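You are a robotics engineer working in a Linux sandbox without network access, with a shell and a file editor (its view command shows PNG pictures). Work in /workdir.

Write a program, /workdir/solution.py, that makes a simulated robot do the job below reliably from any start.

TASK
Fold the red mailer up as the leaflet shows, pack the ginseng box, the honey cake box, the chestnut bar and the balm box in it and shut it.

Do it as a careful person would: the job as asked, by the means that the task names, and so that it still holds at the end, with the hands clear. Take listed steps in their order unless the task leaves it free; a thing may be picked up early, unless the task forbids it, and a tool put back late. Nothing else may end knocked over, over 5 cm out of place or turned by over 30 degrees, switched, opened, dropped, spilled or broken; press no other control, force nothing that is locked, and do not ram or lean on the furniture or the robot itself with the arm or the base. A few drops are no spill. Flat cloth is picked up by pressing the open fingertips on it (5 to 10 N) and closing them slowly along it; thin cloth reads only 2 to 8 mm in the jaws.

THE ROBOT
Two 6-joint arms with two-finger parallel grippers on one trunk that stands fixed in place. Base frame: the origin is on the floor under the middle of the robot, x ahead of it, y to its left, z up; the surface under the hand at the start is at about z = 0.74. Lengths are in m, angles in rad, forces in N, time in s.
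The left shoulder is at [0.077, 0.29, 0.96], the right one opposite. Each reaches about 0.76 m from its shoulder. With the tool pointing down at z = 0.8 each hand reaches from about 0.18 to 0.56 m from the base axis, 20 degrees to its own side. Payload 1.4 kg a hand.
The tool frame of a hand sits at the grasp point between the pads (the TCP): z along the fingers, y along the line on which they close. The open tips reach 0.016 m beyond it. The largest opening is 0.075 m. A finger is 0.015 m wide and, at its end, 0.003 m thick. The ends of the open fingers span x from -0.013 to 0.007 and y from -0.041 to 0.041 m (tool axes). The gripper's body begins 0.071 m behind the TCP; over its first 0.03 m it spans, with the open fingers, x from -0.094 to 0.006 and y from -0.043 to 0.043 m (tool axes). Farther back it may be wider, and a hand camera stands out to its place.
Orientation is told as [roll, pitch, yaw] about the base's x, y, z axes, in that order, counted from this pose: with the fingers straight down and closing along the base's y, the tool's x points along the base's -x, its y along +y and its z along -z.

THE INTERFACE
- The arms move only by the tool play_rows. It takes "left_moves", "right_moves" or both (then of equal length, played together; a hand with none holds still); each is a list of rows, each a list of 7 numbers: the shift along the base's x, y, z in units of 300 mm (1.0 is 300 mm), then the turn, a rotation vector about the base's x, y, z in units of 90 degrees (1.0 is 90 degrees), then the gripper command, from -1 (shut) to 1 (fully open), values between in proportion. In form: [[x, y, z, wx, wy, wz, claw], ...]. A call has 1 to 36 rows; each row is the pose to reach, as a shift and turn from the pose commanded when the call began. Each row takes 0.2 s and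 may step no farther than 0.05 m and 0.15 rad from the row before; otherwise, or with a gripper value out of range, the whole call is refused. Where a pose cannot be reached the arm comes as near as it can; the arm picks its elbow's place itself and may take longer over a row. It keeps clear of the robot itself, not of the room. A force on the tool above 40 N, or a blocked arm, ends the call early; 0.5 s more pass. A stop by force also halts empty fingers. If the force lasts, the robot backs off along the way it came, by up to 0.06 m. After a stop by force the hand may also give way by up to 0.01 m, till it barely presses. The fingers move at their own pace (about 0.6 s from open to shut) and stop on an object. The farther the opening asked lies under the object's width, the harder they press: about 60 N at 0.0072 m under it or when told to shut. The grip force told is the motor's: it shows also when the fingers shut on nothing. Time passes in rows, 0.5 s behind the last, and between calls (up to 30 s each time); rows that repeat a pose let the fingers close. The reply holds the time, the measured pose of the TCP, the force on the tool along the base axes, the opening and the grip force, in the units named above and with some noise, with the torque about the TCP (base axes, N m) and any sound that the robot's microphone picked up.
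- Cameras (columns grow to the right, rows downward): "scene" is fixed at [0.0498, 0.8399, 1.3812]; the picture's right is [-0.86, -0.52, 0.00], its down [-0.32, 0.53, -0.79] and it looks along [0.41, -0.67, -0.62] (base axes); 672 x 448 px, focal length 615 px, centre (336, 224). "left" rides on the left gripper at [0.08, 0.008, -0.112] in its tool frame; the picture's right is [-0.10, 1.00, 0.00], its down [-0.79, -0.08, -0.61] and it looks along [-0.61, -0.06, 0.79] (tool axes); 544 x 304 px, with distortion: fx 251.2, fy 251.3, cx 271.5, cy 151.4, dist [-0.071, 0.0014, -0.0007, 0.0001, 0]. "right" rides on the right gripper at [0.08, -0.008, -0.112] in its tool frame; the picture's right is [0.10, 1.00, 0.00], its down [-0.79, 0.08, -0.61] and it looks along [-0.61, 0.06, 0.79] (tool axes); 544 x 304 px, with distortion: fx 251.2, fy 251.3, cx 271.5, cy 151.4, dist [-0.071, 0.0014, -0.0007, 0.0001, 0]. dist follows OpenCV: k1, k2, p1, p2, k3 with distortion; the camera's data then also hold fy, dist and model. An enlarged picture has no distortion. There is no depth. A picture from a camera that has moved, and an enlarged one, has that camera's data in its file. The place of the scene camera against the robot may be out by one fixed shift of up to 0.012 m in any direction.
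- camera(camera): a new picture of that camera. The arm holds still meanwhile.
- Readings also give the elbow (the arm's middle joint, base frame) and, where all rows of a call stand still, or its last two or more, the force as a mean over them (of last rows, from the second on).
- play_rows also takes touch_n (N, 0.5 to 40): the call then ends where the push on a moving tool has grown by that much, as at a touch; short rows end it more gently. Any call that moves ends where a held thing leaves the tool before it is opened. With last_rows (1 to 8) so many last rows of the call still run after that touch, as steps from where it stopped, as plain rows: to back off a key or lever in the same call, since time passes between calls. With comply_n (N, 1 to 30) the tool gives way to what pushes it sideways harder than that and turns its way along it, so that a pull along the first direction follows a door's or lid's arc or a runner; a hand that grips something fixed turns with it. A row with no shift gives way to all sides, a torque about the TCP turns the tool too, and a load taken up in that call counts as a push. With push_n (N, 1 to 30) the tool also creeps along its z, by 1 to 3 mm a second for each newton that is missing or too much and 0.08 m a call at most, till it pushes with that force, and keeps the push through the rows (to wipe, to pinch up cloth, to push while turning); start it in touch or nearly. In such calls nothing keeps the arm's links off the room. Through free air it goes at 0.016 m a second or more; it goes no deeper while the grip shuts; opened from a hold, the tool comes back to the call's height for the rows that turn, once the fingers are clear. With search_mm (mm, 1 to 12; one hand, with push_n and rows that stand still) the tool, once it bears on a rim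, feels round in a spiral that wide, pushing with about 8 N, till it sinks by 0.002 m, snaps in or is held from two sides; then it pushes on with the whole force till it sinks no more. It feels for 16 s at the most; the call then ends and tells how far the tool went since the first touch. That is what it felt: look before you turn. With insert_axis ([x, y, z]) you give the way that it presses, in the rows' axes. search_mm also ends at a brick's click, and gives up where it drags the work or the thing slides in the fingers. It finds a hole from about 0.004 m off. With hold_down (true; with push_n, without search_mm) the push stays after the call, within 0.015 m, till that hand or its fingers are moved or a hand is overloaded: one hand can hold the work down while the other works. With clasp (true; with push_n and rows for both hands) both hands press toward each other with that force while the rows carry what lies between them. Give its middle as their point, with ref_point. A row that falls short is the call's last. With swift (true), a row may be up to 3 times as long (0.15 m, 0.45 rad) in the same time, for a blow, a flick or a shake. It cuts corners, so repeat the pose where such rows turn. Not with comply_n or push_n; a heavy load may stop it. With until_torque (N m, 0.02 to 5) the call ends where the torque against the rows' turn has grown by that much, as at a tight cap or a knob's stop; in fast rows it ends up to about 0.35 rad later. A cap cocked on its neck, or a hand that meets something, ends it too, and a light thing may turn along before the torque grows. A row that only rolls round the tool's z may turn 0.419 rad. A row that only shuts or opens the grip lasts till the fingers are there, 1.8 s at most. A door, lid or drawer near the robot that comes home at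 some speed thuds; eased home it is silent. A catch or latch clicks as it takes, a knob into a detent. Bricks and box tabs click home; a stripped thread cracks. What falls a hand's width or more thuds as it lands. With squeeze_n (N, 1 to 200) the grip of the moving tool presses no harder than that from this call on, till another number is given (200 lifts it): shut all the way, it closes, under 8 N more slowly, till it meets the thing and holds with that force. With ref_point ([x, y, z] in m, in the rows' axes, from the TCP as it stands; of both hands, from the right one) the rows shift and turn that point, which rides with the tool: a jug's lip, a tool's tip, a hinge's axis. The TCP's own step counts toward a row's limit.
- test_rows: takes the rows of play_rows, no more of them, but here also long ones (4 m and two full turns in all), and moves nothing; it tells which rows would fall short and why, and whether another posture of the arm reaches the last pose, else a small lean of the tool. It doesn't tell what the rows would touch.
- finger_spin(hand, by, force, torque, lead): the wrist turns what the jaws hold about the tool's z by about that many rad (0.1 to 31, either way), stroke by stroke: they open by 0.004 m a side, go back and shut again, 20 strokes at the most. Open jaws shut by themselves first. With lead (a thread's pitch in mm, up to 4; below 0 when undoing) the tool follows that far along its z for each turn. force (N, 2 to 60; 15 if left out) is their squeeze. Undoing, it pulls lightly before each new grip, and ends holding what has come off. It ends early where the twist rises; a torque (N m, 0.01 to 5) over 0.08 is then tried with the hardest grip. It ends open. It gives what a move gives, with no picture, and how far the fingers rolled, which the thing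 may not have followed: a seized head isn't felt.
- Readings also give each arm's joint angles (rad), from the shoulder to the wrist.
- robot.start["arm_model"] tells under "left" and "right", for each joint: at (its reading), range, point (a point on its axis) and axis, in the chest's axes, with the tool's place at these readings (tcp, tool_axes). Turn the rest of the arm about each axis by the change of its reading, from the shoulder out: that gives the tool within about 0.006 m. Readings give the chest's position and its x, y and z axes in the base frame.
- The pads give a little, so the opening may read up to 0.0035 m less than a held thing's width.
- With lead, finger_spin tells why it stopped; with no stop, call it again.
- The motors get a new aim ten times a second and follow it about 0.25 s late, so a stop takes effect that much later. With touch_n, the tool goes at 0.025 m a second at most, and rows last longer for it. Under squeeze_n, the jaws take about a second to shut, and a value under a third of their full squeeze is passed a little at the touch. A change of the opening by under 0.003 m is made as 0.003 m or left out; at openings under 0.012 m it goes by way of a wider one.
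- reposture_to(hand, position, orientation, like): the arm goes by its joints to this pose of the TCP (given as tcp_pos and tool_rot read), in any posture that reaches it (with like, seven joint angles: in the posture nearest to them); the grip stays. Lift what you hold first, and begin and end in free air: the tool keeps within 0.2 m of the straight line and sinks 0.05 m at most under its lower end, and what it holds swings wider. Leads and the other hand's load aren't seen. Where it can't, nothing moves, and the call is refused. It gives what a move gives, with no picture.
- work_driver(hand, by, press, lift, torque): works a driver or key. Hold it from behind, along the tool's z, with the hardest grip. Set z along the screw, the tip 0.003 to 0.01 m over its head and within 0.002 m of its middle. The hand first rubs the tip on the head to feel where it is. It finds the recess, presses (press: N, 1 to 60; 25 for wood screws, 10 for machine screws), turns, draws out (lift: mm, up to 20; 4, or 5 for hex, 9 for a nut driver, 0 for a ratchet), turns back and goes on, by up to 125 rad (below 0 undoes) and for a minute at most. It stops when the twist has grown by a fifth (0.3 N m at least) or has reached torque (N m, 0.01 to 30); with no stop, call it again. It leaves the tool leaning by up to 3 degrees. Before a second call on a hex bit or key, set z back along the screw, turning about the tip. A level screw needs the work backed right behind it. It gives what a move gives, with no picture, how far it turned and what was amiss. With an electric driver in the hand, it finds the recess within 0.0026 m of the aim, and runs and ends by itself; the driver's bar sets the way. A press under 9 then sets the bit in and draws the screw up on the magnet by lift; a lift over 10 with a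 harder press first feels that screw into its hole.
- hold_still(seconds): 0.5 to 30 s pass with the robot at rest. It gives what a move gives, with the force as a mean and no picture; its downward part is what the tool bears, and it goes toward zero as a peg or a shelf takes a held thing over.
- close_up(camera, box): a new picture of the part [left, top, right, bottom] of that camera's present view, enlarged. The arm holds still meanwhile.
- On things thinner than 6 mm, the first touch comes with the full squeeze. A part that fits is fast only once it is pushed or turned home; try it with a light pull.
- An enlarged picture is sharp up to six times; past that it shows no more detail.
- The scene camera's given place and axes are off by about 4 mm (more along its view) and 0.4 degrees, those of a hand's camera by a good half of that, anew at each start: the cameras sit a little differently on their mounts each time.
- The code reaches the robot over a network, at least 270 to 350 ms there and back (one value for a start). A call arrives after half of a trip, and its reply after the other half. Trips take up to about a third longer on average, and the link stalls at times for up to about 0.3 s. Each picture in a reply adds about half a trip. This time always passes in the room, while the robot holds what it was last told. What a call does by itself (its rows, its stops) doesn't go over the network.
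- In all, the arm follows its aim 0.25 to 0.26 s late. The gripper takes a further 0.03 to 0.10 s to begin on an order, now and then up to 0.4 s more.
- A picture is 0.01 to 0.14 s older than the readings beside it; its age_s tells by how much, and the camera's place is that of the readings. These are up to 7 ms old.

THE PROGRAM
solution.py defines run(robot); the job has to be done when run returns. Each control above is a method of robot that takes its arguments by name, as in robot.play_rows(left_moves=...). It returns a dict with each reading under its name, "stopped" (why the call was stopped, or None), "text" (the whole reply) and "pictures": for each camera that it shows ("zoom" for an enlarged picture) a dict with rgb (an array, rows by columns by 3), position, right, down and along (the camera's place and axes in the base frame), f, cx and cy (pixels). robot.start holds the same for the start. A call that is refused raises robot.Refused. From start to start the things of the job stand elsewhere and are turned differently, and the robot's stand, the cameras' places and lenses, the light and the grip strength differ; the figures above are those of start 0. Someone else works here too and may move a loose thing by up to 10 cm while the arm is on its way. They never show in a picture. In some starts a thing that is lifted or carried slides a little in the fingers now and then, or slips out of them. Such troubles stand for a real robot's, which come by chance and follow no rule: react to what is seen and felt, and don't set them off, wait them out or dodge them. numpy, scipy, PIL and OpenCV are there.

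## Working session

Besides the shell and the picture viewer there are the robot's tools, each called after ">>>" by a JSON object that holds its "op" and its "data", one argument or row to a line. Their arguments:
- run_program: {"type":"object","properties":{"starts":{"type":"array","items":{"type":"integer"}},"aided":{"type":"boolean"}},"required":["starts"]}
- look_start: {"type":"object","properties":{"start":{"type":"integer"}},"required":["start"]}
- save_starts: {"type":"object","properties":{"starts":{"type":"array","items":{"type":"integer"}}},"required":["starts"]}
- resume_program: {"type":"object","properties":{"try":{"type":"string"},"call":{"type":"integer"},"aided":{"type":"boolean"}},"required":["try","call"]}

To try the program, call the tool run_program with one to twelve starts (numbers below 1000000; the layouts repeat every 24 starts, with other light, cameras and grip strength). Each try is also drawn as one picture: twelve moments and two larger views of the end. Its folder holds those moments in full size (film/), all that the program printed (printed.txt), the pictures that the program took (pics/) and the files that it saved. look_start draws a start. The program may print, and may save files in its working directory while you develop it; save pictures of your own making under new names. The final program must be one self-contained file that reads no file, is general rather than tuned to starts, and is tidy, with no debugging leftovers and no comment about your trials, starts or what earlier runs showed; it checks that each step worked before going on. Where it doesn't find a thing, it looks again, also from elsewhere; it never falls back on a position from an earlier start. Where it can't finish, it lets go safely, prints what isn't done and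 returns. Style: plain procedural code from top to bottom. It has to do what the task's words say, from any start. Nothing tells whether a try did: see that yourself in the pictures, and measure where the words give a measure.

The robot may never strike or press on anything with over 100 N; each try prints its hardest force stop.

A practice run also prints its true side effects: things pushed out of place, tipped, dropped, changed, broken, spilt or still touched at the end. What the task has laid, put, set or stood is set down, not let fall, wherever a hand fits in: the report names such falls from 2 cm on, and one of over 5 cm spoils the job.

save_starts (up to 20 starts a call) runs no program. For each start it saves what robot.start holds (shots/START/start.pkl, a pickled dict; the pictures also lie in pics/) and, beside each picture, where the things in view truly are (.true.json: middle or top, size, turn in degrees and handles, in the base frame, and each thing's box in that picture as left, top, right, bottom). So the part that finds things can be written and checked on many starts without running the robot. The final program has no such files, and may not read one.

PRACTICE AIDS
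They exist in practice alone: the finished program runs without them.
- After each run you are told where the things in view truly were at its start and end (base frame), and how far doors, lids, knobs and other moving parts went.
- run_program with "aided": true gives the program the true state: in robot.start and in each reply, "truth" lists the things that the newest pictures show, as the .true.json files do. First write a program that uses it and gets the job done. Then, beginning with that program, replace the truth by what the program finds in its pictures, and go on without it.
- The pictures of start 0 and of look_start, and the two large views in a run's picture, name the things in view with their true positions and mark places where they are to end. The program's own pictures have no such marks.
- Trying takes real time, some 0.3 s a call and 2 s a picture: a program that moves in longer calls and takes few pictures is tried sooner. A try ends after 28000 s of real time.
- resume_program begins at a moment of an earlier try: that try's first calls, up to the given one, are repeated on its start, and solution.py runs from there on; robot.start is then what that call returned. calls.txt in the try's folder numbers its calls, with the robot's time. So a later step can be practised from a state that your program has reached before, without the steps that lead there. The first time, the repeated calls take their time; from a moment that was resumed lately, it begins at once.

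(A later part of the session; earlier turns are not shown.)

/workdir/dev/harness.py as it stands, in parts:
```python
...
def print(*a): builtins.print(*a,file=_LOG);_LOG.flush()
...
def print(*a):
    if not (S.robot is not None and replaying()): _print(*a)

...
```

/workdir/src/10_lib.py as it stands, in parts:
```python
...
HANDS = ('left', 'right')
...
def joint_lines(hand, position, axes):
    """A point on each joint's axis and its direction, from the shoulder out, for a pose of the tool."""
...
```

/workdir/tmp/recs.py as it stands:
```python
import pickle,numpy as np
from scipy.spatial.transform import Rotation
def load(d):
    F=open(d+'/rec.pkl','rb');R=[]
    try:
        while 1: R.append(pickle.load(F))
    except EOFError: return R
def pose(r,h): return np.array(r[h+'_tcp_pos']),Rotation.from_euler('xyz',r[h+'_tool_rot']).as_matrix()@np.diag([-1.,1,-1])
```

View /workdir/tmp/m1.png

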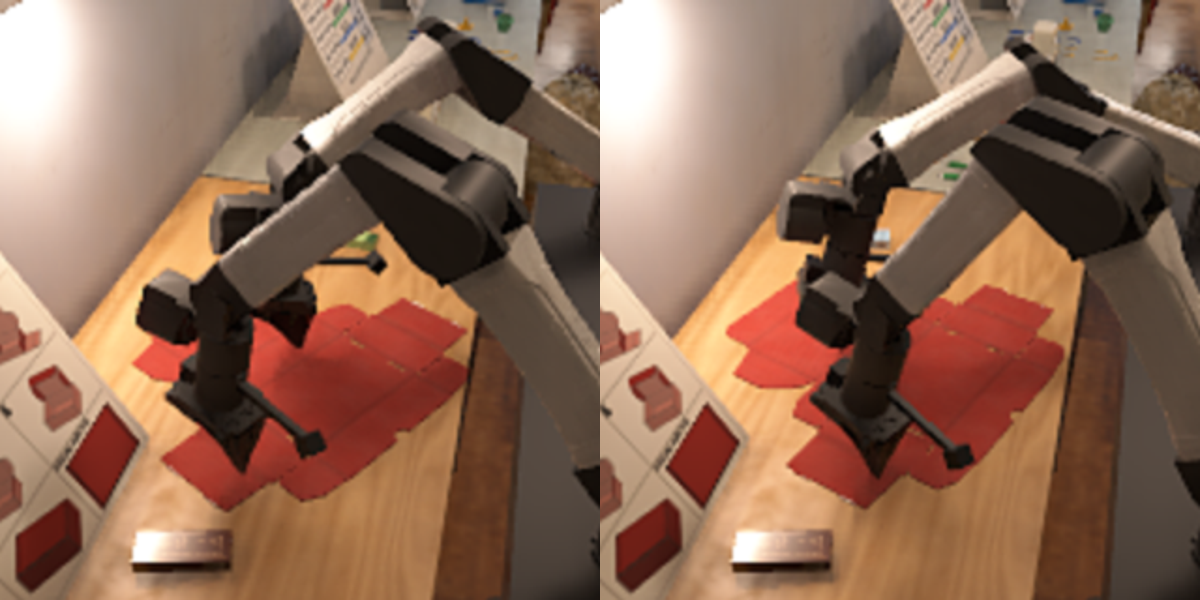

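```bash
cd /workdir && cat > tmp/e1.py <<'E'
import sys; sys.path.insert(0,'tmp')
from recs import load,pose
import numpy as np,pickle,cv2
from PIL import Image
exec(open('src/10_lib.py').read())
R=load('runs/056_start3')
v=pickle.load(open('runs/056_start3/v074_scene.pkl','rb'));c=v['pic']
def proj(P,s=1):
    d=np.asarray(P,float)-c['position'];z=d@c['along'];return c['cx']+c['f']*(d@c['right'])/z,c['cy']+c['f']*(d@c['down'])/z
a=np.array(c['rgb']).copy();f=np.array(Image.open('runs/056_start3/film/10_149s.png').convert('RGB'))
f0=np.array(Image.open('runs/056_start3/film/09_131s.png').convert('RGB'))
# affine from scene to film
sift=cv2.SIFT_create();k1,d1=sift.detectAndCompute(cv2.cvtColor(a,7),None);k2,d2=sift.detectAndCompute(cv2.cvtColor(f0,7),None)
m=[x for x,y in cv2.BFMatcher().knnMatch(d1,d2,k=2) if x.distance<.7*y.distance]
H,inl=cv2.findHomography(np.float32([k1[x.queryIdx].pt for x in m]),np.float32([k2[x.trainIdx].pt for x in m]),cv2.RANSAC,2);print(H,inl.sum())
def draw(im,r,H,s=3):
    im=cv2.resize(im,None,fx=s,fy=s,interpolation=cv2.INTER_CUBIC)
    for h in HANDS:
        p,Q=pose(r,h);L=joint_lines(h,p,Q);pts=[l[0] for l in L[1:5]]+[p+.016*Q[:,2]]
        print(h,np.round(L[2][0],3),r[h+'_elbow'])
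        px=cv2.perspectiveTransform(np.float32([[proj(P) for P in pts]]),H)[0]*s
        cv2.polylines(im,[px.astype(np.int32)],False,(0,255,0) if h=='right' else (0,255,255),1)
        for q in px: cv2.circle(im,tuple(q.astype(int).tolist()),4,(0,255,0),1)
    return im
A=draw(f0,R[71][1],H)[0:750,600:1500];B=draw(f,R[79][1],H)[0:750,600:1500]
Image.fromarray(np.hstack([A,B])).resize((1500,625)).save('tmp/m1.png')
E
python3 tmp/e1.py
```

```text
[[ 8.90900705e-01 -1.10306746e-03  2.03826066e+01]
 [ 3.25012342e-04  8.92543793e-01 -2.25109397e-01]
 [-2.53577437e-06 -2.80231324e-06  1.00000000e+00]] 410
left [0.142 0.266 1.215] [0.1421, 0.266, 1.2151]
right [ 0.182 -0.248  1.199] [0.182, -0.2482, 1.199]
left [0.223 0.247 1.177] [0.223, 0.247, 1.1761]
right [ 0.308 -0.164  0.983] [0.3081, -0.1639, 0.981]
```

View /workdir/tmp/m1.png

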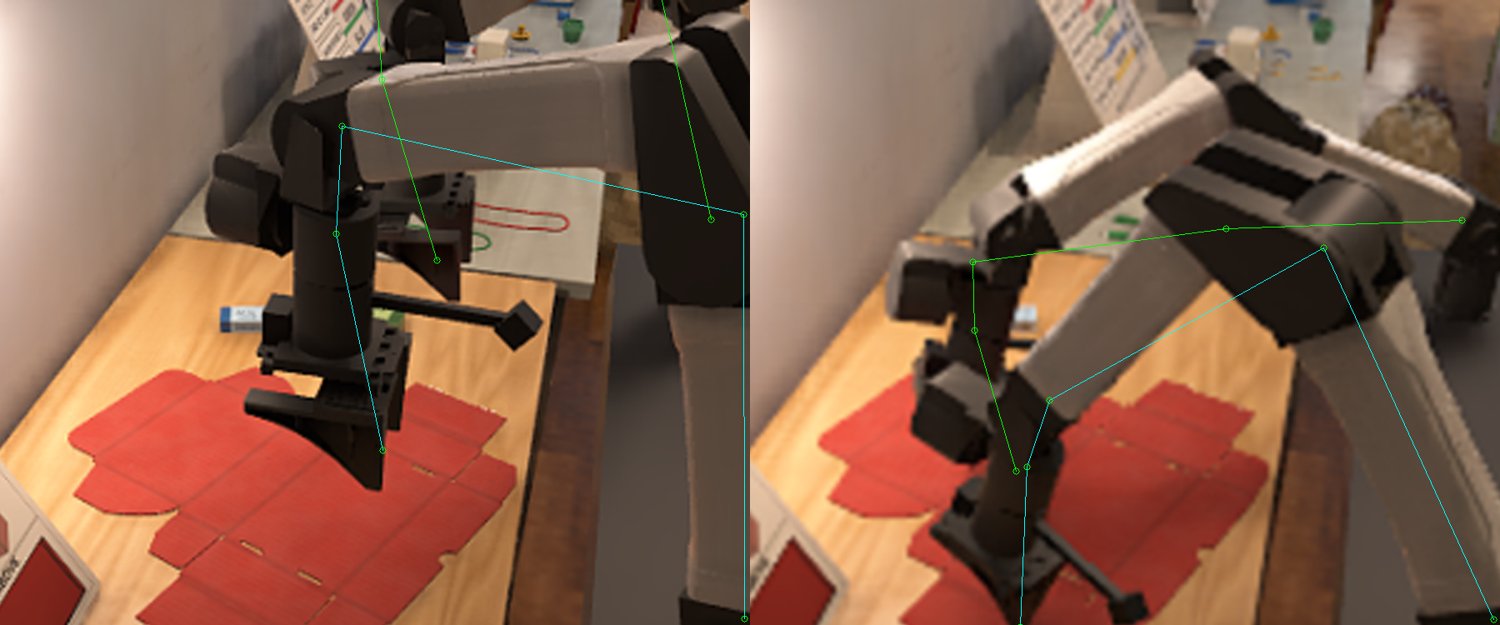

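```bash
cd /workdir; awk '/== fold_ears/,0' runs/056_start14/log.txt | sed -E 's/ (lfe|lbe|rfe|llw|rlw|l|fw)=-?[0-9]+//g; s/stopped in row/row/; s/the force on the tool passed its limit/LIMIT/; s/\(the readings.*//' | cut -c1-170 | tail -42
```

```text
pressed #288 l[-104  27  24] lag[-14 -19 -15] F[1.9 3.2 8 ] o12.6 liw=109 low=90 lwt=70 rbe=90 row=35 rwt=1 |M[2. 2. 2.] -2
eased #291 l[-104  26  24] lag[-14 -19 -16] F[1.4 2.3 7.5] o8.8 g23 T0.14 liw=110 low=90 lwt=70 rbe=90 row=35 rwt=1 |M[2. 2. 1.] -2
pressed #294 l[-103  25  25] lag[-14 -20 -17] F[1.5 3.8 8.2] o12.7 liw=109 low=90 lwt=70 rbe=90 row=35 rwt=1 |M[2. 2. 2.] -2
eased #297 l[-103  25  24] lag[-14 -20 -17] F[1.1 2.3 9.1] o8.7 g32 T0.22 liw=109 low=90 lwt=71 rbe=90 row=35 rwt=1 |M[2. 2. 1.] -2
pressed #300 l[-102  24  24] lag[-15 -22 -18] F[ 1.2 2.7 10 ] o12.6 liw=109 low=90 lwt=70 rbe=90 row=35 rwt=1 |M[2. 2. 2.] -2
eased #303 l[-103  24  25] lag[-14 -21 -18] F[1 3.7 8.9] o9.0 g25 T0.26 liw=109 low=90 lwt=71 rbe=90 row=35 rwt=1 |M[1. 2. 1.] -1
pressed #306 l[-105  23  25] lag[-15 -20 -18] F[ 1  2.6 10.1] o12.7 liw=109 low=90 lwt=70 rbe=90 row=35 rwt=1 |M[1. 2. 2.] -1
eased #309 l[-106  22  24] lag[-15 -19 -17] F[0.8 2.6 6.4] o9.2 g7 T0.06 liw=103 low=90 lwt=77 rbe=90 row=35 rwt=1 |M[-0.  2.  1.] -1
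   !! heard: click, click
pressed #312 l[-108  20  23] lag[-15 -18 -16] F[0.5 3 6.5] o12.6 liw=90 low=90 lwt=90 rbe=90 row=35 rwt=1 |M[-0.  2.  2.] -1
home #314 l[-109  17  21] lag[-18 -23 -21] F[-0  4.2 12.8] o12.6 r[ 63 -66 37] lag[ 8 -5 -5] F[ 2.4 0.7 19.5] o2.5 g59 T-0.02 liw=89 low=90 lwt=91 rbe=90 row=35 rwt=1 |M[
look 0.02 #322 t715 err [ 1.5 -1.8  1.2] back=88/87 left outer=89/90 
wing back #330 r[138 90 133] lag[0 5 2] F[-0.4 -2.7 0.1] liw=90 low=90 lwt=90 rbe=90 riw=1 rwt=1 |M[-3.  3.  2.] 1
raised #333 l[-62 -67 39] lag[-7 -4 -6] F[ 0.9 -0.2 13.1] o2.4 g59 T0.16 r[135 -15 107] lag[-2 -0 0] F[0.5 0.8 0.5] liw=90 low=90 lwt=90 riw=3 row=75 rwt=3 |M[-3.  3.  2.
rolled #336 r[100 26 82] lag[ 1 -4 -6] F[ 0.9 -1.6 2.3] o74.8 liw=90 lwt=90 rbe=90 riw=12 row=90 rwt=64 |M[-4.  3.  1.] 1
deep #338 r[91 30 33] lag[ 5 -8 -9] F[-1.1 0.2 3.4] o32.9 liw=90 low=90 lwt=90 rbe=90 riw=46 row=90 rwt=99 |M[-4.  3.  1.] 1
shut #340 r[98 30 29] lag[ 7 -8 -8] F[ 3.8 -4.2 6.9] o18.8 g48 T0.77 liw=90 low=90 lwt=90 rbe=90 riw=79 row=89 rwt=86 |M[-4.  3.  1.] 1
shut #342 r[103 30 26] lag[ 2 -8 -7] F[-1.9 1  3.9] o8.4 g59 T-0.37 liw=90 low=90 lwt=90 rbe=90 riw=110 row=90 rwt=70 |M[-4.  3.  2.] 1
pressed #347 r[103 23 22] lag[ 16 -19 -17] F[-1.6 4.7 7.6] o13.4 liw=90 low=90 lwt=90 rbe=90 riw=109 row=90 rwt=69 |M[-4.  3.  2.] 1
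eased #350 r[104 22 21] lag[ 16 -19 -17] F[-2.5 2.8 7.7] o8.5 g38 T-0.34 liw=90 low=90 lwt=90 rbe=90 riw=110 row=90 rwt=70 |M[-3.  3.  1.] -0
   !! right hand OOR row 1 (row 1: the arm can't take that pose from this posture; short by 0.0 m and 0.14 rad)
   !! row 2 (right hand): LIMIT at 51 N 
pressed #355 r[100 30 27] lag[ 14 -17 -12] F[-0.8 5.1 7.4] o13.2 g4 T0.03 liw=90 low=90 lwt=90 rbe=90 riw=103 row=90 rwt=71 |M[-4.  4.  1.] 1
eased #358 r[101 29 27] lag[ 13 -16 -11] F[-1.7 2.3 12.5] o12.2 g7 T-0.35 liw=90 low=90 lwt=90 rbe=90 riw=105 row=90 rwt=70 |M[-4.  4.  2.] 1
   !! right hand OOR row 1 (row 1: the arm can't take that pose from this posture; short by 0.0 m and 0.175 rad)
   !! row 2 (right hand): LIMIT at 63 N 
   !! row 8 (right hand): LIMIT at 50 N 
pressed #364 r[100 40 47] lag[0 0 1] F[ 4.1 -1.4 14.9] o13.4 g8 T-0.35 liw=90 low=90 lwt=89 rbe=90 riw=102 row=89 rwt=71 |M[-3.  8.  2.] -0 tilt1
eased #367 r[100 40 47] lag[-0 0 1] F[ 4.4 -0.8 15 ] o13.3 g8 T-0.37 liw=90 low=90 lwt=89 rbe=90 riw=102 row=89 rwt=71 |M[-3.  8.  2.] -0 tilt1
   !! row 6 (right hand): LIMIT at 51 N 
   !! row 6 (right hand): LIMIT at 50 N 
pressed #372 r[100 41 47] lag[ 0 0 -0] F[ 4.8 -4.3 23.7] o13.4 g8 T-0.41 liw=90 low=90 lwt=89 rbe=90 riw=99 row=89 rwt=73 |M[-4.  9.  2.] 1 tilt1
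eased #375 r[100 41 47] lag[-0 -0 -0] F[ 4.9 -6.3 25 ] o13.4 g7 T-0.44 liw=90 low=90 lwt=89 rbe=90 riw=100 row=89 rwt=73 |M[-4.  8.  2.] 1 tilt1
   !! row 3 (right hand): LIMIT at 43 N 
   !! row 4 (right hand): LIMIT at 44 N 
pressed #380 r[101 43 49] lag[0 0 0] F[ 1.4 -1.1 6.7] o13.4 g8 T-0.20 liw=90 low=90 lwt=89 rbe=90 riw=100 row=89 rwt=73 |M[-4.  9.  3.] 1 tilt1
eased #383 r[101 43 48] lag[-0 -0 0] F[ 1.8 -3 14.6] o13.3 g8 T-0.31 liw=90 low=90 lwt=89 rbe=90 riw=100 row=89 rwt=73 |M[-4.  9.  3.] 1 tilt1
   !! row 4 (right hand): LIMIT at 52 N 
   !! row 4 (right hand): LIMIT at 43 N 
home #388 l[-62 -63 38] lag[-7 -9 -5] F[-2.2 -0.9 19.8] o2.4 g58 T-0.04 r[100 43 49] lag[-0 -0 0] F[2.1 0.3 6.1] o13.4 g8 T-0.17 liw=90 low=90 lwt=89 rbe=90 riw=99 row=89
look 0.01 #396 t842 err [ 0.7 -2.5  1.3] back=88/88 right outer=90/51 
Stopped: the right side wall did not lock. Not done: folding and locking the side walls, packing the items, folding the wings and the tuck flap, shutting the lid
```

```bash
cd /workdir && for s in 1 5 7 8 10 12 14 15 16 19; do echo -n "$s: "; awk '/== fold_ears/,/== fold_sides/' runs/056_start$s/log.txt | grep -E "^(shut|pressed|eased|home|raised|rolled|deep)|click|limit" | sed -E 's/^(shut) .* o([0-9.]+) .*/sh\2/; s/^pressed.*/P/; s/^eased.*/e/; s/^home.*/H |/; s/^raised.*/r/; s/^rolled.*/R/; s/^deep.*//; s/.*click.*/CLICK/; s/.*limit at ([0-9]+).*/!\1/' | tr '\n' ' '; echo; done; for s in 1 5 7 8 10 12 14 15 16 19; do echo -n "$s: "; grep -E "^==|^tie" runs/056_start$s/log.txt | sed -E 's/^== ([a-z_]+) t([0-9]+).*/\2/; s/^tie.*\] (\[.*\]) (\[.*\])/\1\2/' | tail -n +2| tr '\n' ' ' | tr -s ' '; echo; done
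```

```text
1: r r r R  sh8.6 P e CLICK P H | r R  sh17.4 sh8.6 CLICK P H | 
5: r r r R  sh13.5 sh8.6 P e CLICK P H | r R  sh16.2 sh8.6 P e CLICK P H | 
7: r r r R  sh14.4 sh8.5 CLICK P H | r R  sh8.9 CLICK P H | 
8: r r r R  sh13.6 sh8.6 P e P e CLICK P H | r R  sh15.6 sh8.8 CLICK P H | 
10: r r r R  sh8.6 P e P e P e P e CLICK P H | r R  sh8.6 CLICK P H | 
12: r r r R  sh13.8 sh8.5 CLICK P H | r R  sh8.6 CLICK P H | 
14: r r r R  sh17.6 sh8.8 P e P e P e P e CLICK P H | r R  sh18.8 sh8.4 P e !51 P e !63 !50 P e !51 !50 P e !43 !44 P e !52 !43 H | 
15: r r r R  sh17.3 sh8.6 CLICK P H | r R  sh8.6 CLICK P H | 
16: r r r R  sh19.1 sh8.6 CLICK P H | r R  sh9.0 CLICK P H | 
19: r r r R  sh13.0 sh8.4 P e CLICK P H | r R  sh8.8 CLICK P H | 
1: [ 0.3 0.5 -0.2 0. -2.3 -0.7][-0.4 0.2 0.2 1.9 1.3 -0.8] 105 303 464 670 970 1113 
5: [-0. 0.1 0.1 -3.1 1.4 4.7][-0.4 0.2 -0.4 -3.5 2.5 -3.6] 246 511 664 869 1044 1189 
7: [-0.2 0.3 0.3 2. 1.2 2. ][-0.4 0.2 -0.1 -4.5 2.7 -2.6] 171 362 521 713 927 1070 1143 
8: [0.1 0.3 0.5 2.7 0.1 1.2][-0.2 0.5 0.2 0.5 0.6 -4.8] 150 338 501 719 879 1019 1088 
10: [ 0.1 0.3 -0.4 -2. 0.6 -3.1][0.1 0.1 0.3 1.4 1.3 2. ] 166 512 670 904 1147 1289 1362 
12: [ 0.5 0.8 -0.1 0.3 -2.7 1.4][-0.4 0.1 0.7 -1.1 1.9 -1. ] 171 446 613 818 1052 1203 
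14: [ 0.4 0.6 1. 0.3 -1.7 -0.4][-0.2 0.1 0.7 6.2 1.4 -0.4] 184 379 540 
15: [ 0.1 0.8 -0.1 -1.9 0.3 3.2][ 0.1 0.3 0.1 0.6 -0.2 -0.5] 121 308 462 646 811 945 
16: [-0. 0.7 0.3 -1.5 -2.3 -6.6][ 0.1 -0.2 0.1 -0.8 -1.6 0.9] 172 364 523 719 928 1071 1143 
19: [ 0.1 0.5 0.1 -0.3 0.5 0.3][-0.5 0.3 0.2 2.4 2.5 -4.2] 138 331 492 690 912 1055 1122 
```

```bash
cd /workdir && cat tmp/tab.py; grep -nE "^(shut|pressed|home)" runs/056_start10/log.txt | sed -E 's/ (lfe|lbe|rfe|llw|rlw|l|fw)=-?[0-9]+//g' | cut -c1-120; python3 tmp/tab.py 056_start14,l,280,314 
```

```text
"""tmp/tab.py run side a b : tab position per call"""
import sys; sys.path.insert(0,'/workdir/tmp')
import numpy as np,glob,re
from recs import load,pose
def show(run,side,a,b):
    R=load(glob.glob('/workdir/runs/'+run)[0]);out=[]
    for i,(n,r) in list(enumerate(R))[a:b+1]:
        t={x['name']:x for x in r.get('truth',[])}
        try: o,p,q=[np.radians(t[f'red mailer {side} {k}']['now']) for k in('outer wall','wall top','inner wall')]
        except KeyError: continue
        u=108.3+63*np.cos(o)+6.8*np.cos(o+p)+64*np.cos(o+p+q);z=1.5+63*np.sin(o)+6.8*np.sin(o+p)+64*np.sin(o+p+q)
        out.append(f"{i}:({u:.1f},{z:.1f}) o{r.get(side+'_opening',0)*1e3:.1f}"+('*' if 'click' in r.get('text','') else ''))
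    print(run,side,' '.join(out))
if __name__=='__main__':
    for a in sys.argv[1:]:
        run,side,x,y=a.split(',');show(run,{'l':'left','r':'right'}[side],int(x),int(y))
45:pressed #203 l[-165 -22  4] lag[-17  9 -18] F[-1.1 -3.2 19.7] r[83 25 41] lag[ 9 -6 -12] F[-1.6 2.4 5.1] liw=1 lwt=2 
71:shut #325 l[-104  31  31] lag[ -1 -9 -10] F[-1.2 -2.2 9.6] o8.6 g55 T0.01 liw=110 low=90 lwt=70 rbe=90 row=36 |M[2. 3
72:pressed #330 l[-106  20  22] lag[-14 -18 -16] F[1.4 3.8 7.2] o12.9 liw=109 low=90 lwt=69 rbe=90 row=36 rwt=1 |M[1. 2.
74:pressed #336 l[-105  18  21] lag[-15 -18 -16] F[1.9 3.1 9.2] o12.5 liw=109 low=90 lwt=70 rbe=90 row=36 rwt=1 |M[1. 2.
76:pressed #342 l[-105  17  21] lag[-12 -17 -15] F[2.1 2.6 9.5] o12.5 liw=109 low=90 lwt=70 rbe=90 row=36 rwt=1 |M[1. 2.
78:pressed #348 l[-106  16  22] lag[-15 -19 -17] F[2.5 3 8.7] o13.3 liw=107 low=90 lwt=70 rbe=90 row=36 rwt=1 |M[1. 1. 2
81:pressed #354 l[-108  11  18] lag[-14 -18 -15] F[1 3 9.6] o12.5 liw=90 low=90 lwt=90 rbe=90 row=36 rwt=1 |M[-0.  2.  2
82:home #356 l[-109  10  17] lag[-18 -24 -19] F[ 0.4 2 14.4] o12.9 r[ 63 -67 40] lag[ 10 -11 -5] F[ 0.1 0.5 13.8] o2.3 g
88:shut #383 r[104 31 31] lag[ 1 -9 -10] F[ 1.8 -3.2 8 ] o8.6 g56 T0.04 liw=91 low=90 lwt=89 rbe=90 riw=108 row=90 rwt=7
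91:pressed #389 r[103 22 22] lag[ 14 -20 -18] F[-1.3 2.9 9.4] o12.5 liw=91 low=90 lwt=89 rbe=90 riw=90 row=90 rwt=89 |M[
92:home #391 l[-64 -69 41] lag[-8 -7 -5] F[ 0.3 -0.4 13.7] o2.7 g56 T-0.01 r[104 21 20] lag[ 17 -26 -22] F[-1.4 2.5 14.2
168:pressed #590 l[ 24 -54 58] lag[-12 -13 -10] F[-0.2 -1.1 11.9] o74.9 bw=91 rbe=90 riw=90 row=90 rwt=89 tf=88 |M[-1. -
056_start14 left 280:(84.2,3.3) o19.7 281:(87.0,3.2) o17.6 282:(89.7,3.2) o16.9 283:(102.0,2.8) o8.8 284:(100.5,2.9) o12.7 285:(100.5,2.9) o12.7 286:(100.5,2.9) o12.7 287:(100.5,2.9) o13.2 288:(100.4,2.9) o12.6 289:(102.0,2.8) o8.8 290:(102.0,2.8) o8.8 291:(102.0,2.8) o8.8 292:(100.5,2.9) o12.7 293:(100.5,2.9) o13.2 294:(100.5,2.9) o12.7 295:(101.9,2.8) o8.7 296:(102.0,2.8) o8.7 297:(102.0,2.8) o8.7 298:(100.4,2.9) o12.6 299:(100.4,2.9) o13.0 300:(100.3,2.9) o12.6 301:(102.0,2.8) o9.0 302:(101.9,2.7) o9.0 303:(101.9,2.7) o9.0 304:(100.3,2.9) o12.7 305:(100.3,2.9) o13.3 306:(100.2,2.9) o12.7 307:(102.0,2.4) o8.5 308:(101.9,2.4) o9.1 309:(101.9,2.0) o9.2 310:(102.0,1.2) o12.7* 311:(102.0,0.4) o12.9 312:(101.9,0.5) o12.6 313:(102.0,0.3) o12.7 314:(101.9,0.4) o12.6
```

```bash
cd /workdir && python3 - <<'E'
import sys; sys.path.insert(0,'tmp')
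from recs import load,pose
import numpy as np
np.set_printoptions(precision=3,suppress=True,linewidth=200)
R=load('runs/056_start14')
print([ (j['range']) for j in R[0][1]['arm_model']['right']['joints']] if 'joints' in R[0][1]['arm_model']['right'] else R[0][1]['arm_model']['right'].keys())
for i in list(range(341,356)):
    n,r=R[i]
    print(i,np.array(r['right_tcp_pos']),np.degrees(r['right_tool_rot']).round(0),np.degrees(r['right_joint angles']).round(0),r['right_ft_force'],r['right_torque'],round(r['right_opening']*1e3,1),r['right_finger_force'],(r['stopped'] or '')[30:70])
R=load('runs/056_start10')
for i in list(range(325,338)):
    n,r=R[i]
    print(i,np.array(r['left_tcp_pos']),np.degrees(r['left_tool_rot']).round(0),np.degrees(r['left_joint angles']).round(0),r['left_ft_force'],r['left_torque'],round(r['left_opening']*1e3,1),r['left_finger_force'],(r['stopped'] or '')[30:70])
E
python3 tmp/tab.py 056_start10,l,324,356 056_start1,l,288,304
```

```text
dict_keys(['at', 'range', 'point', 'axis', 'slides', 'tcp', 'tool_axes'])
341 [ 0.384 -0.084  0.8  ] [ 13. -57. -10.] [ 44.  24.   0. 146. -41. 122.  31.] [-2.3, -2.1, 4.2] [0.55, -0.08, 0.24] 18.2 31.5 
342 [ 0.385 -0.089  0.8  ] [  9. -58.  -6.] [ 43.  24.   0. 146. -41. 122.  29.] [0.9, 1.9, 3.9] [-0.37, 0.32, -0.01] 8.4 58.7 
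343 [ 0.384 -0.09   0.798] [  9. -57.  -6.] [ 43.  24.   0. 146. -41. 122.  29.] [0.4, 0.6, 1.8] [0.03, 0.11, 0.06] 13.4 0.2 
344 [ 0.385 -0.09   0.799] [  9. -58.  -7.] [ 43.  24.   0. 146. -42. 122.  29.] [-0.3, -0.6, -0.3] [0.01, -0.01, 0.0] 13.4 0.0  the force on the tool changed by as muc
345 [ 0.385 -0.09   0.799] [  9. -58.  -7.] [ 43.  24.   0. 146. -42. 122.  29.] [0.5, -0.2, -0.6] [-0.02, 0.0, 0.0] 13.4 0.1 
346 [ 0.383 -0.089  0.794] [ 10. -57.  -7.] [ 43.  25.   0. 146. -42. 122.  29.] [-9.6, -4.5, 27.5] [0.07, 1.3, 0.22] 13.7 1.7 
347 [ 0.379 -0.089  0.795] [ 10. -56.  -7.] [ 44.  24.   0. 147. -41. 122.  30.] [4.6, 1.8, 7.6] [-0.06, 0.52, -0.03] 13.4 0.1 
348 [ 0.379 -0.09   0.795] [ 10. -56.  -6.] [ 44.  24.   0. 147. -41. 122.  30.] [4.2, 3.7, 6.4] [-0.35, 0.3, -0.17] 8.5 38.5 
349 [ 0.379 -0.09   0.795] [  9. -56.  -6.] [ 44.  24.   0. 147. -41. 122.  30.] [3.5, 2.7, 7.3] [-0.37, 0.46, -0.09] 8.5 38.7 
350 [ 0.379 -0.09   0.795] [  9. -56.  -6.] [ 44.  24.   0. 147. -41. 122.  30.] [2.7, 2.6, 7.7] [-0.34, 0.3, -0.07] 8.5 38.3 
351 [ 0.381 -0.09   0.799] [  9. -57.  -6.] [ 44.  23.   0. 147. -42. 122.  29.] [-0.5, 0.3, -0.2] [0.02, -0.01, -0.01] 12.6 0.1 
352 [ 0.387 -0.088  0.809] [ 22. -63. -19.] [ 44.  25.   0. 150. -54. 125.  30.] [-1.0, -1.4, 5.6] [-0.03, -0.08, 0.02] 13.2 2.7  the force on the tool passed its limit 
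353 [ 0.386 -0.088  0.808] [ 21. -62. -18.] [ 44.  26.   0. 150. -54. 125.  30.] [0.6, -1.2, 3.6] [0.03, -0.03, -0.01] 12.9 2.0 
354 [ 0.383 -0.088  0.796] [ 18. -61. -15.] [ 45.  27.   0. 149. -53. 124.  30.] [-11.0, -6.1, 33.1] [0.01, 1.9, 0.29] 13.2 4.1 
355 [ 0.383 -0.088  0.801] [ 19. -61. -16.] [ 44.  26.   0. 150. -52. 124.  31.] [5.1, 1.0, 7.4] [0.03, 0.23, 0.11] 13.2 3.5 
325 [0.388 0.096 0.773] [  5. -50.  -4.] [ 43.  28.   0. 138. -27. 124.  28.] [-2.2, 1.1, 9.6] [0.01, -0.03, -0.3] 8.6 55.3 
326 [0.381 0.097 0.767] [  5. -48.  -5.] [ 43.  29.   0. 138. -25. 122.  29.] [-1.1, -0.1, 3.0] [-0.04, 0.16, 0.01] 12.5 0.4 
327 [0.382 0.097 0.767] [  5. -48.  -5.] [ 43.  28.   0. 138. -25. 122.  29.] [0.8, 0.4, 0.8] [0.0, 0.04, 0.0] 12.5 0.1 the force on the tool changed by as much
328 [0.381 0.096 0.767] [  5. -48.  -5.] [ 43.  28.   0. 138. -24. 122.  29.] [-0.8, -0.3, -0.7] [-0.01, -0.02, 0.05] 12.5 0.1 
329 [0.38  0.097 0.764] [  6. -48.  -5.] [ 43.  29.   0. 137. -24. 122.  29.] [-7.9, 3.4, 26.4] [-0.26, 1.15, -0.21] 12.9 2.0 
330 [0.377 0.097 0.765] [  5. -47.  -5.] [ 43.  28.   0. 138. -23. 122.  30.] [3.8, -1.3, 7.2] [-0.06, 0.46, -0.01] 12.9 0.3 
331 [0.377 0.097 0.765] [  5. -47.  -5.] [ 43.  28.   0. 138. -24. 122.  30.] [3.4, -0.8, 7.9] [0.06, 0.45, 0.02] 8.6 33.3 
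332 [0.377 0.097 0.765] [  5. -47.  -5.] [ 43.  28.   0. 138. -24. 122.  30.] [3.4, -2.2, 8.2] [0.11, 0.39, 0.05] 8.6 33.2 
333 [0.377 0.097 0.765] [  5. -47.  -5.] [ 43.  28.   0. 138. -24. 122.  30.] [1.7, -0.9, 7.2] [0.1, 0.25, 0.02] 8.6 33.5 
334 [0.376 0.096 0.765] [  4. -47.  -4.] [ 43.  28.   0. 138. -24. 122.  30.] [2.4, -1.3, 8.1] [0.06, 0.53, 0.08] 12.5 0.0 
335 [0.377 0.096 0.764] [  5. -48.  -4.] [ 43.  29.   0. 138. -24. 122.  30.] [-6.7, 3.5, 26.7] [-0.2, 1.15, -0.14] 12.9 2.5 
336 [0.375 0.097 0.765] [  4. -47.  -3.] [ 43.  28.   0. 138. -24. 122.  31.] [3.2, -1.8, 9.2] [0.03, 0.57, 0.07] 12.5 0.0 
337 [0.375 0.097 0.765] [  5. -47.  -4.] [ 43.  28.   0. 138. -24. 122.  30.] [4.1, -1.6, 9.0] [0.21, 0.52, -0.07] 8.6 38.9 
056_start10 left 324:(87.3,3.3) o17.2 325:(102.0,2.8) o8.6 326:(100.6,2.9) o12.5 327:(100.5,2.9) o12.5 328:(100.5,2.9) o12.5 329:(100.5,2.9) o12.9 330:(100.5,2.9) o12.9 331:(102.0,2.8) o8.6 332:(102.0,2.8) o8.6 333:(102.0,2.8) o8.6 334:(100.5,2.9) o12.5 335:(100.4,2.9) o12.9 336:(100.3,2.9) o12.5 337:(102.0,2.8) o8.6 338:(102.0,2.8) o8.6 339:(102.0,2.8) o8.6 340:(100.3,2.9) o12.5 341:(100.3,2.9) o12.9 342:(100.1,2.9) o12.5 343:(100.3,2.9) o10.5 344:(100.3,2.9) o10.1 345:(100.3,2.9) o10.1 346:(98.3,3.0) o13.3 347:(98.2,2.9) o13.7 348:(98.2,3.0) o13.3 349:(102.0,2.8) o8.6 350:(102.0,2.7) o9.0 351:(102.0,2.5) o9.4 352:(101.9,1.1) o12.5* 353:(101.7,0.5) o12.5 354:(101.9,0.5) o12.5 355:(102.0,0.5) o12.5 356:(101.9,0.5) o12.9
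056_start1 left 288:(100.7,0.7) o2.5 289:(100.7,0.7) o2.6 290:(100.7,0.7) o2.6 291:(100.7,0.7) o2.6* 292:(100.8,0.7) o2.6 293:(100.8,0.7) o2.6 294:(100.8,0.7) o2.6 295:(100.8,0.7) o2.6 296:(100.8,0.7) o2.6 297:(100.8,0.7) o2.6 298:(100.8,0.7) o2.6 299:(100.8,0.7) o2.6 300:(100.8,0.7) o29.6 301:(100.8,0.7) o29.6 303:(100.8,0.7) o0.0 304:(100.8,0.7) o0.0
```

```bash
cd /workdir && for s in 1 5 7 8 10 12 14 15 16 19; do echo "-- $s: prise $(grep -c '^pinched.*' <(awk '/== get_ready/,/== raise_walls/' runs/056_start$s/log.txt)) slides $(grep -c '^dragged' runs/056_start$s/log.txt) sights $(grep -c '^sight' runs/056_start$s/log.txt) grips $(grep -c '^gripped' runs/056_start$s/log.txt)"; awk '/^tie/,/== fold_wings/' runs/056_start$s/log.txt | grep -E "!!|LOOK OFF|^lost" | grep -v "click" | sed -E 's/stopped in row/row/; s/the force on the tool passed its limit/LIMIT/; s/\(the readings.*//; s/; the commanded.*//; s/\(row [0-9]+: the arm can.t take that pose from this posture;//' | cut -c1-110 | uniq -c | head -8; done 2>&1 | grep -v "^-- 14" | head -70
```

```text
-- 1: prise 1 slides 1 sights 13 grips 9
      1    !! row 11 (left hand): the held thing left the tool
      1 lost #334 l[-157 -31  94] lag[0 0 0] F[ 0.7 0.1 -0.1] o25.0 bw=89 fw=90 lbe=90 lfe=90 liw=90 llw=1 low=90 lwt=
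      1    !! row 5 (right hand): the held thing left the tool
      1    !! row 14 (right hand): the held thing left the tool
      1 lost #390 r[128 -30 94] lag[0 0 0] F[ 0.3 -0.5 -1.3] o4.4 bw=89 fw=90 llw=1 l=-1 rbe=90 rfe=90 riw=89 rlw=-1 r
-- 5: prise 2 slides 4 sights 11 grips 7
      1    !! right hand OOR row 4 (row 4: joint 4 at its end (1 is at the shoulder); short by 0.005 m and 0.087 rad)
      1    !! right hand OOR row 1  short by 0.01 m and 0.017 rad)
      1    !! row 9 (right hand): LIMIT at 44 N 
-- 7: prise 1 slides 2 sights 10 grips 6
-- 8: prise 1 slides 2 sights 7 grips 5
-- 10: prise 3 slides 2 sights 10 grips 7
      1    !! right hand OOR row 1  short by 0.0 m and 0.052 rad)
      1    !! right hand OOR row 4 (row 4: the arm would meet the robot's body; short by 0.016 m and 0.105 rad)
      1    !! right hand OOR row 1 (row 1: the arm would meet the robot's body; short by 0.029 m and 0.0 rad)
      1 lost #460 r[ 319 -101  34] lag[0 0 0] F[ 1.2 -0.5 -0.8] o35.9 g11 T0.01 llw=1 low=90 lwt=89 rbe=90 rfe=90 riw=
      1    !! row 9 (right hand): LIMIT at 57 N 
      1    !! right hand OOR row 2 (row 2: the arm would meet the robot's body; short by 0.005 m and 0.035 rad)
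      1    !! right hand OOR row 1 (row 1: the arm would meet the robot's body; short by 0.011 m and 0.07 rad)
-- 12: prise 2 slides 2 sights 10 grips 7
      1    !! row 3 (left hand): the held thing left the tool
      1    !! right hand OOR row 1  short by 0.0 m and 0.14 rad)
      1    !! row 2 (right hand): LIMIT at 51 N 
      1    !! right hand OOR row 1  short by 0.0 m and 0.175 rad)
      1    !! row 2 (right hand): LIMIT at 63 N 
      1    !! row 8 (right hand): LIMIT at 50 N 
      1    !! row 6 (right hand): LIMIT at 51 N 
      1    !! row 6 (right hand): LIMIT at 50 N 
      1    !! row 3 (right hand): LIMIT at 43 N 
-- 15: prise 1 slides 1 sights 6 grips 5
-- 16: prise 1 slides 1 sights 12 grips 7
-- 19: prise 1 slides 1 sights 8 grips 6
      1 lost #369 r[374 169  9] lag[0 0 0] F[ 0.5 -0.1 -0.2] o35.6 g10 T-0.02 bw=89 fw=89 llw=1 low=90 lwt=90 rbe=90 r
```

```bash
cd /workdir && awk '/== get_ready/,/== raise_walls/' runs/056_start10/log.txt | cut -c1-170; awk '/== get_ready/,/== raise_walls/' runs/056_start12/log.txt | cut -c1-170 | head -14
```

```text
== get_ready t166 #82   |M[0. 0. 2.] 0
held #91 l[ -51 -132  -0] lag[ 1 -0 -6] F[ 0.9 -0.5 12.9] r[ 31 105  1] lag[ 33 -14 -28] F[-0.6 2.3 19.2]  |M[-3.  0.  2.] -1
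lifted #93 l[-39 -81 77] lag[-0 -1 -0] F[-1.2 -0.9 0.2]  |M[-3.  0.  2.] -1
down #94 l[ -51 -145  15] lag[ 1 -2 1] F[ 0.9 -0.3 0 ]  |M[-3.  0.  2.] -1
10 #99 l[-44 -82 55] lag[-1 1 2] F[0.1 0 0.4] o74.9  |M[-3.  0.  2.] -1
85 #100 l[-51 83 191] lag[ 1 1 -0] F[-1.1 -0.2 -0.4] o74.9 r[ 31 102 -1] lag[ 33 -11 -26] F[-1  2.2 23.1]  |M[-3.  0.  2.] -1
pinched #103 l[-49 -50 132] lag[-0 1 1] F[-0.1 1.2 0.7]  |M[-3.  0.  2.] -1
held #118 l[ -50 -132  -0] lag[ 0 0 -6] F[ 1.2 -1.1 15.5] r[ 32 105  1] lag[ 32 -13 -27] F[-0.5 1.7 19.4]  |M[-4. -0.  2.] -1
lifted #120 l[-39 -72 90] lag[ 0 -2 -0] F[-1.3 0.2 0 ]  |M[-6.  1.  2.] -1 tilt1
down #121 l[ -50 -145  16] lag[-0 -2 0] F[ 0.1 0.8 -0.1]  |M[-6.  1.  2.] -1 tilt1
10 #126 l[-43 -82 55] lag[-2 1 2] F[-0.4 -0.5 -0.4] o74.9  |M[-6.  1.  2.] -1
85 #127 l[-50 84 192] lag[-0 0 -1] F[-1 -1.5 -1.4] o74.9 r[ 32 103 -0] lag[ 32 -11 -26] F[-1.5 2.1 20.8]  |M[-6.  1.  2.] -1
pinched #130 l[-49 -49 132] lag[0 0 2] F[ 0.7 0.6 -0.1]  |M[-6.  1.  2.] -1
held #145 l[ -50 -133  -0] lag[ 0 0 -6] F[ 1  0.1 15.3] r[ 31 102 -0] lag[ 34 -15 -27] F[-2  3 17.4]  |M[-5.  1.  2.] -1
lifted #147 l[ -49 -116  72] lag[10 30 -3] F[-0.8 -7.4 1.5] bw=19 fw=6 |M[-4.  4. 23.] -1 tilt19
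down #148 l[ -50 -146  15] lag[-0 -1 1] F[0.6 0.7 0.2] bw=3 |M[-5.  1.  5.] -1 tilt3
10 #153 l[-45 -85 53] lag[-0 4 4] F[ 0.2 -0.6 -1.4] o74.9 bw=12 fw=2 |M[-5.  2. 16.] -1 tilt12
85 #154 l[-48 77 188] lag[-2 8 3] F[-0.9 -2 -1.2] o74.9 r[ 30 100 -1] lag[ 35 -13 -27] F[-0.5 2.5 21.7] bw=80 fw=4 |M[-3. 56. 67.] -1 tilt80
pinched #157 l[-46 -42 137] lag[-3 -7 -3] F[-0.2 3.2 -0.4] o2.3 g56 T0.06 bw=48 fw=14 |M[-3. 22. 52.] -1 tilt49
upright #162 l[-51 -62 59] lag[ 1 -5 -1] F[1.5 2.2 2 ] o2.3 g56 T0.25 bw=37 fw=83 lfe=-2 low=2 lwt=2 |M[-0.  7. 19.] -2 tilt6
opened #169 l[-50 -61 51] lag[ 4 12 1] F[ 0.2 -1.5 0.2] o12.9 r[85 20 1] lag[ 21  2 -16] F[-1.2 0.5 12.9] bw=37 fw=82 lfe=-1 lwt=1 |M[-4.  8.  1.] -4
flat #181 l[-49 -1 27] lag[ 3 16 -4] F[ 0.3 -2.1 8 ] o55.4 r[85 20 1] lag[ 21  1 -16] F[-0  0.1 15 ] bw=37 fw=136 lfe=-3 lwt=1 rfe=-3 |M[-4.  8.  1.] -5
look 0.02 #187 t448 err [-2.2 -2.8  0.8] front=80/81 back=34/37 
under #194 l[-165 -23  4] lag[-17  9 -18] F[-1.7 -1.8 19.2] r[ 87 205 23] lag[ -9 -10 -2] F[8.5 5.8 3.2] bw=39 lfe=-1 liw=1 lwt=1 rlw=2 |M[-8.  9.  2.] 3
pass2 #195 r[80 10 88] lag[-2 -2 0] F[-0.2 0.6 2.5] lfe=-1 liw=1 lwt=2 l=6 rfe=-1 rlw=1 |M[-8.  9.  2.] 3
pressed #203 l[-165 -22  4] lag[-17  9 -18] F[-1.1 -3.2 19.7] r[83 25 41] lag[ 9 -6 -12] F[-1.6 2.4 5.1] lbe=-26 lfe=-1 liw=1 lwt=2 rbe=-26 rlw=1 |M[-7. 10.  1.] 3
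look 0.03 #208 t504 err [ 0.5 -0.4  0.4] front=75/81 back=87/39 
== raise_walls t512 #209  lbe=-12 lfe=-1 liw=1 lwt=1 rfe=-1 rlw=1 |M[-0. -1.  2.] -0
== get_ready t171 #81   |M[0. 0. 2.] 0
held #91 l[ -51 -133  -2] lag[ 1 -0 -6] F[ 1.1 -1.1 16.1] r[ 29 108  3] lag[ 34 -12 -29] F[-0.6 0.9 18.5]  |M[-5.  0.  2.] 0
lifted #93 l[-39 -79 75] lag[-1 -0 -0] F[-0 -0.9 0 ]  |M[-6.  1.  2.] -1 tilt1
down #94 l[ -52 -145  14] lag[ 2 -2 1] F[0.7 0.2 0.3]  |M[-6.  1.  2.] -1 tilt1
10 #99 l[-45 -81 54] lag[0 1 1] F[-0.3 0.4 -1.3] o75.0  |M[-6.  1.  2.] -1 tilt1
85 #100 l[-50 83 190] lag[-0 1 -0] F[-1.8 -2.4 -1.2] o75.0 r[ 30 106  1] lag[ 34 -10 -27] F[-0.2 0.6 22.1]  |M[-6.  1.  2.] -1 tilt1
pinched #103 l[-49 -50 131] lag[-0 1 2] F[0.1 0.1 0 ]  |M[-6.  1.  2.] -1
held #118 l[ -50 -132  -2] lag[ 1 0 -6] F[ 1.3 -0.2 16.7] r[ 32 104  1] lag[ 37 -19 -28] F[-1.5 2 17.5]  |M[-4.  0.  2.] -1
lifted #120 l[ -50 -104  94] lag[11 33 -6] F[-1.1 -6.8 1.9] bw=26 fw=6 |M[-5.  8. 32.] -1 tilt27
down #121 l[ -51 -146  12] lag[ 1 -1 2] F[ 0.7 0.7 -0.8] bw=5 |M[-5.  1.  7.] -1 tilt5
10 #126 l[-45 -82 55] lag[0 3 2] F[-0  0.5 -1.9] o75.0 bw=14 row=1 |M[-5.  3. 18.] -1 tilt14
85 #127 l[-49 77 187] lag[-2 7 3] F[-0.2 -2.4 -0.2] o75.0 r[ 31 103  0] lag[ 38 -17 -27] F[-0.2 2.1 23.5] bw=81 fw=4 row=1 |M[-4. 57. 67.] -1 tilt81
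pinched #130 l[-47 -40 137] lag[-2 -8 -4] F[0.1 2.4 0.5] o2.6 g51 T0.01 bw=48 fw=14 |M[-5. 23. 52.] 0 tilt49
upright #135 l[-58 -61 61] lag[ 8 -5 -3] F[-1.3 0.3 1.4] o2.5 g50 T0.35 bw=38 fw=81 lfe=-1 low=2 |M[-12.   6.  17.] -2 tilt7
```

```bash
cd /workdir && F='s/ (lfe|lbe|rfe|rbe|llw|rlw|l|fw|bw|liw|low|lwt|riw|row|rwt)=-?[0-9]+//g; s/stopped in row/row/; s/the force on the tool passed its limit/LIMIT/; s/\(the readings.*//; s/; the commanded.*//'; awk '/== fold_sides/,/== pack_all/' runs/056_start10/log.txt | sed -E "$F" | cut -c1-170 | tail -32; echo; grep -B4 -A3 "LIMIT\|passed its limit" runs/056_start5/log.txt | head -12 | sed -E "$F" | cut -c1-170; echo;  grep -B4 -A6 "^lost" runs/056_start19/log.txt | sed -E "$F" | cut -c1-170
```

```text
carried gins[-0.  2.  1.]t13 #430 l[-69  4 41] lag[ 0 1 -1] F[-0.6 -1.1 -0.2] o41.7 g10 T-0.05 |M[1. 2. 1.] -1
floor gins[-1.  2.  2.]t11 #431 l[-70  4 14] lag[0 0 0] F[1.2 0.4 0.1] o41.7 g10 T0.01 |M[1. 2. 1.] -1
plan inside ginseng box 1.75 0.88 1.75 0.0 0.0
   items hone[-9.  8. 12.] y2 t0 gins[-65.   5.  12.] y0 t0 balm[ 352. -135.    9.] y-52 t0 ches[446.  66.   8.] y-52 t0
look 0.10 #441 t998 err [-1.3  0.9  0.9] lid=-0/-1 left wing=1/1 right wing=-2/-1 
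sight #443 balm 0.88 1.01 at [ 261.7 -371.3  132.6] err [-2.7  1.2  0.2] z9 tilt0
plan balm box [ 262. -371.  133.] [ 272. -370.  118.] 0 0
gripped balm[ 3. -3.  5.]t0 #447 r[ 356 -136  4] lag[-0 -1 1] F[-0.5 -0.1 -0.2] o35.9 g9 T0.00 |M[1. 1. 1.] -1
sight #454 balm 0.87 0.99 at [ 273.3 -369.   298.2] err [-3.  -0.3  0.8] z9 tilt0
gripped balm[ 4. -1.  3.]t0 #458 r[ 355 -124  6] lag[-1 0 1] F[-0.3 -0.4 0.4] o35.9 g11 T0.04 |M[1. 1. 1.] -1
   !! right hand OOR row 4 (row 4: the arm would meet the robot's body; short by 0.016 m and 0.105 rad)
   !! right hand OOR row 1 (row 1: the arm would meet the robot's body; short by 0.029 m and 0.0 rad)
lost #460 r[ 319 -101  34] lag[0 0 0] F[ 1.2 -0.5 -0.8] o35.9 g11 T0.01 |M[1. 1. 1.] -1
   items hone[-9.  8. 12.] y2 t0 gins[-65.   5.  12.] y0 t0 balm[ 316. -102.    9.] y-51 t0 ches[446.  65.   8.] y-52 t0
look 0.11 #467 t1054 err [-0.3  0.8  0.8] lid=-0/-1 left wing=1/1 right wing=-1/-1 
sight #469 balm 0.88 0.97 at [ 293.7 -332.   133.2] err [-2.8  1.  -0.2] z9 tilt0
   !! row 9 (right hand): LIMIT at 57 N 
gripped balm[ 3. -2.  1.]t0 #473 r[ 319 -101  8] lag[ 1 -0 -2] F[-0.2 -0.5 0.9] o35.5 g16 T0.02 |M[1. 0. 1.] -1
   !! right hand OOR row 2 (row 2: the arm would meet the robot's body; short by 0.005 m and 0.035 rad)
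   !! right hand OOR row 1 (row 1: the arm would meet the robot's body; short by 0.011 m and 0.07 rad)
carried balm[ 0. -2.  1.]t0 #477 r[40 5 41] lag[-0 -0 -1] F[ 0.1 -0.9 0.6] o35.5 g15 T0.01 |M[1. 0. 1.] -1
floor balm[ 1. -2.  0.]t1 #478 r[41 5 19] lag[0 0 0] F[ 0  0.4 -0.4] o35.5 g15 T0.00 |M[1. 0. 1.] -1
plan inside balm box 0.9 1.13 1.75 0.9 0.01
   items hone[-18.   7.  12.] y1 t0 gins[-65.   4.  12.] y0 t0 balm[32.  6. 12.] y0 t0 ches[446.  65.   8.] y-52 t0
look 0.13 #488 t1101 err [-0.7  1.8  1.3] lid=0/-1 left wing=0/1 right wing=-0/-1 
sight #490 ches 0.86 0.47 at [ 470.7 -452.   312. ] err [ 5.2 -1.4 -0.4] z8 tilt0
gripped ches[-5.  2.  0.]t0 #494 r[451 64  8] lag[1 0 0] F[-0.9 0.7 0.2] o33.5 g16 T-0.02 |M[2. 1. 1.] -1
carried ches[0. 3. 1.]t14 #496 r[73 5 41] lag[ 2 0 -1] F[ 1.3 0.2 -0.1] o33.5 g15 T0.01 |M[2. 1. 1.] -1
floor ches[0. 2. 1.]t15 #497 r[77 4 17] lag[0 0 0] F[-0.3 1 -1 ] o33.5 g15 T-0.03 |M[2. 1. 1.] -1
plan inside chestnut bar 0.73 1.0 1.85 0.92 0.73
   items hone[-21.   8.  12.] y-1 t0 gins[-67.   6.  12.] y-1 t0 balm[22.  7. 12.] y-2 t0 ches[66.  5. 11.] y-0 t0
== pack_all t1147 #504  |M[-1.  1.  1.] -1

tie [ 1.  -2.5  0.8] [-0.   0.1  0.1 -3.1  1.4  4.7] [-0.4  0.2 -0.4 -3.5  2.5 -3.6]
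== get_ready t246 #124   |M[0. 0. 2.] 0
   !! right hand OOR row 4 (row 4: joint 4 at its end (1 is at the shoulder); short by 0.005 m and 0.087 rad)
   !! right hand OOR row 1 (row 1: the arm can't take that pose from this posture; short by 0.01 m and 0.017 rad)
   !! row 9 (right hand): LIMIT at 44 N 
held #136 l[ -51 -132  0] lag[-0 -0 0] F[0.9 0.4 2.7] r[ 50 125  3] lag[ 14 -10 -0] F[-2  4.1 10.5]  |M[9. 4. 2.] -1
lifted #138 l[ -50 -110  79] lag[10 30 -3] F[-1 -7.5 0.5] |M[ 9.  9. 30.] -1 tilt20
down #139 l[ -51 -146  13] lag[ 0 -1 2] F[ 0.8 1.1 -0.1] |M[9. 5. 2.] -2
--
(62, 116) #563 l[ 41 -26 105] lag[-13 -33 -25] F[-2.6 4.8 18.7] o41.5 g8 T0.41 r[38 75 42] lag[-0 0 0] F[0 0 0.5] tf=138 |M[  4. -43.   2.] -3
(62, 116) #564 l[ 40 -27 103] lag[-12 -37 -27] F[-2  4.5 18.8] o41.5 g8 T0.45 r[38 75 42] lag[-0 0 0] F[ 0.6 -0.4 0.1] tf=137 |M[  4. -43.   2.] -3
(67, 114) #565 l[ 39 -28 96] lag[-11 -41 -31] F[-4.5 -2.6 30 ] o47.1 g7 T0.76 r[38 75 42] lag[-0 0 0] F[-0.3 0.3 -0.3] tf=129 |M[  4. -43.   1.] -3

sight #360 balm 0.39 0.31 at [ 561.7 -376.    91.8] err [-4.3 -3.8 -0.2] z9 tilt0
gripped balm[5. 3. 0.]t0 #364 r[376 168  9] lag[1 0 0] F[-0.7 0.6 0 ] o35.6 g10 T0.01 |M[-0.  0.  1.] -0
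carried balm[ 2. -3.  2.]t1 #366 r[39 2 40] lag[1 3 0] F[-0.7 0.1 1 ] o35.6 g10 T-0.03 |M[-0.  0.  1.] -0
floor balm[ 4. -3.  1.]t1 #367 r[40 4 27] lag[0 0 0] F[ 0.8 0.2 -1 ] o35.6 g10 T0.02 |M[-0.  0.  1.] -0
lost #369 r[374 169  9] lag[0 0 0] F[ 0.5 -0.1 -0.2] o35.6 g10 T-0.02 |M[-0.  0.  1.] -0
   items hone[-8.  3. 12.] y1 t0 gins[-64.   2.  12.] y-0 t0 balm[369. 166.   9.] y89 t0 ches[360. -12.   8.] y-23 t0
look 0.10 #377 t829 err [-0.6  0.3  0.1] lid=2/-1 left wing=-1/1 right wing=-4/-1 
sight #379 balm 0.48 0.31 at [ 563.7 -374.    91.8] err [-4.3 -4.8 -0.2] z9 tilt0
gripped balm[5. 4. 1.]t0 #383 r[375 170  8] lag[-1 0 1] F[0.1 0.7 0.1] o35.6 g13 T0.03 |M[0. 1. 1.] -0
carried balm[ 3. -2.  3.]t1 #385 r[40 5 40] lag[ 0 -0 -0] F[ 0.9 -1.1 -1 ] o35.6 g13 T-0.04 |M[0. 1. 1.] -0
floor balm[ 3. -2.  3.]t1 #386 r[40 4 24] lag[0 0 0] F[-0.1 0.5 1.9] o35.6 g13 T0.05 |M[0. 1. 1.] -0
```

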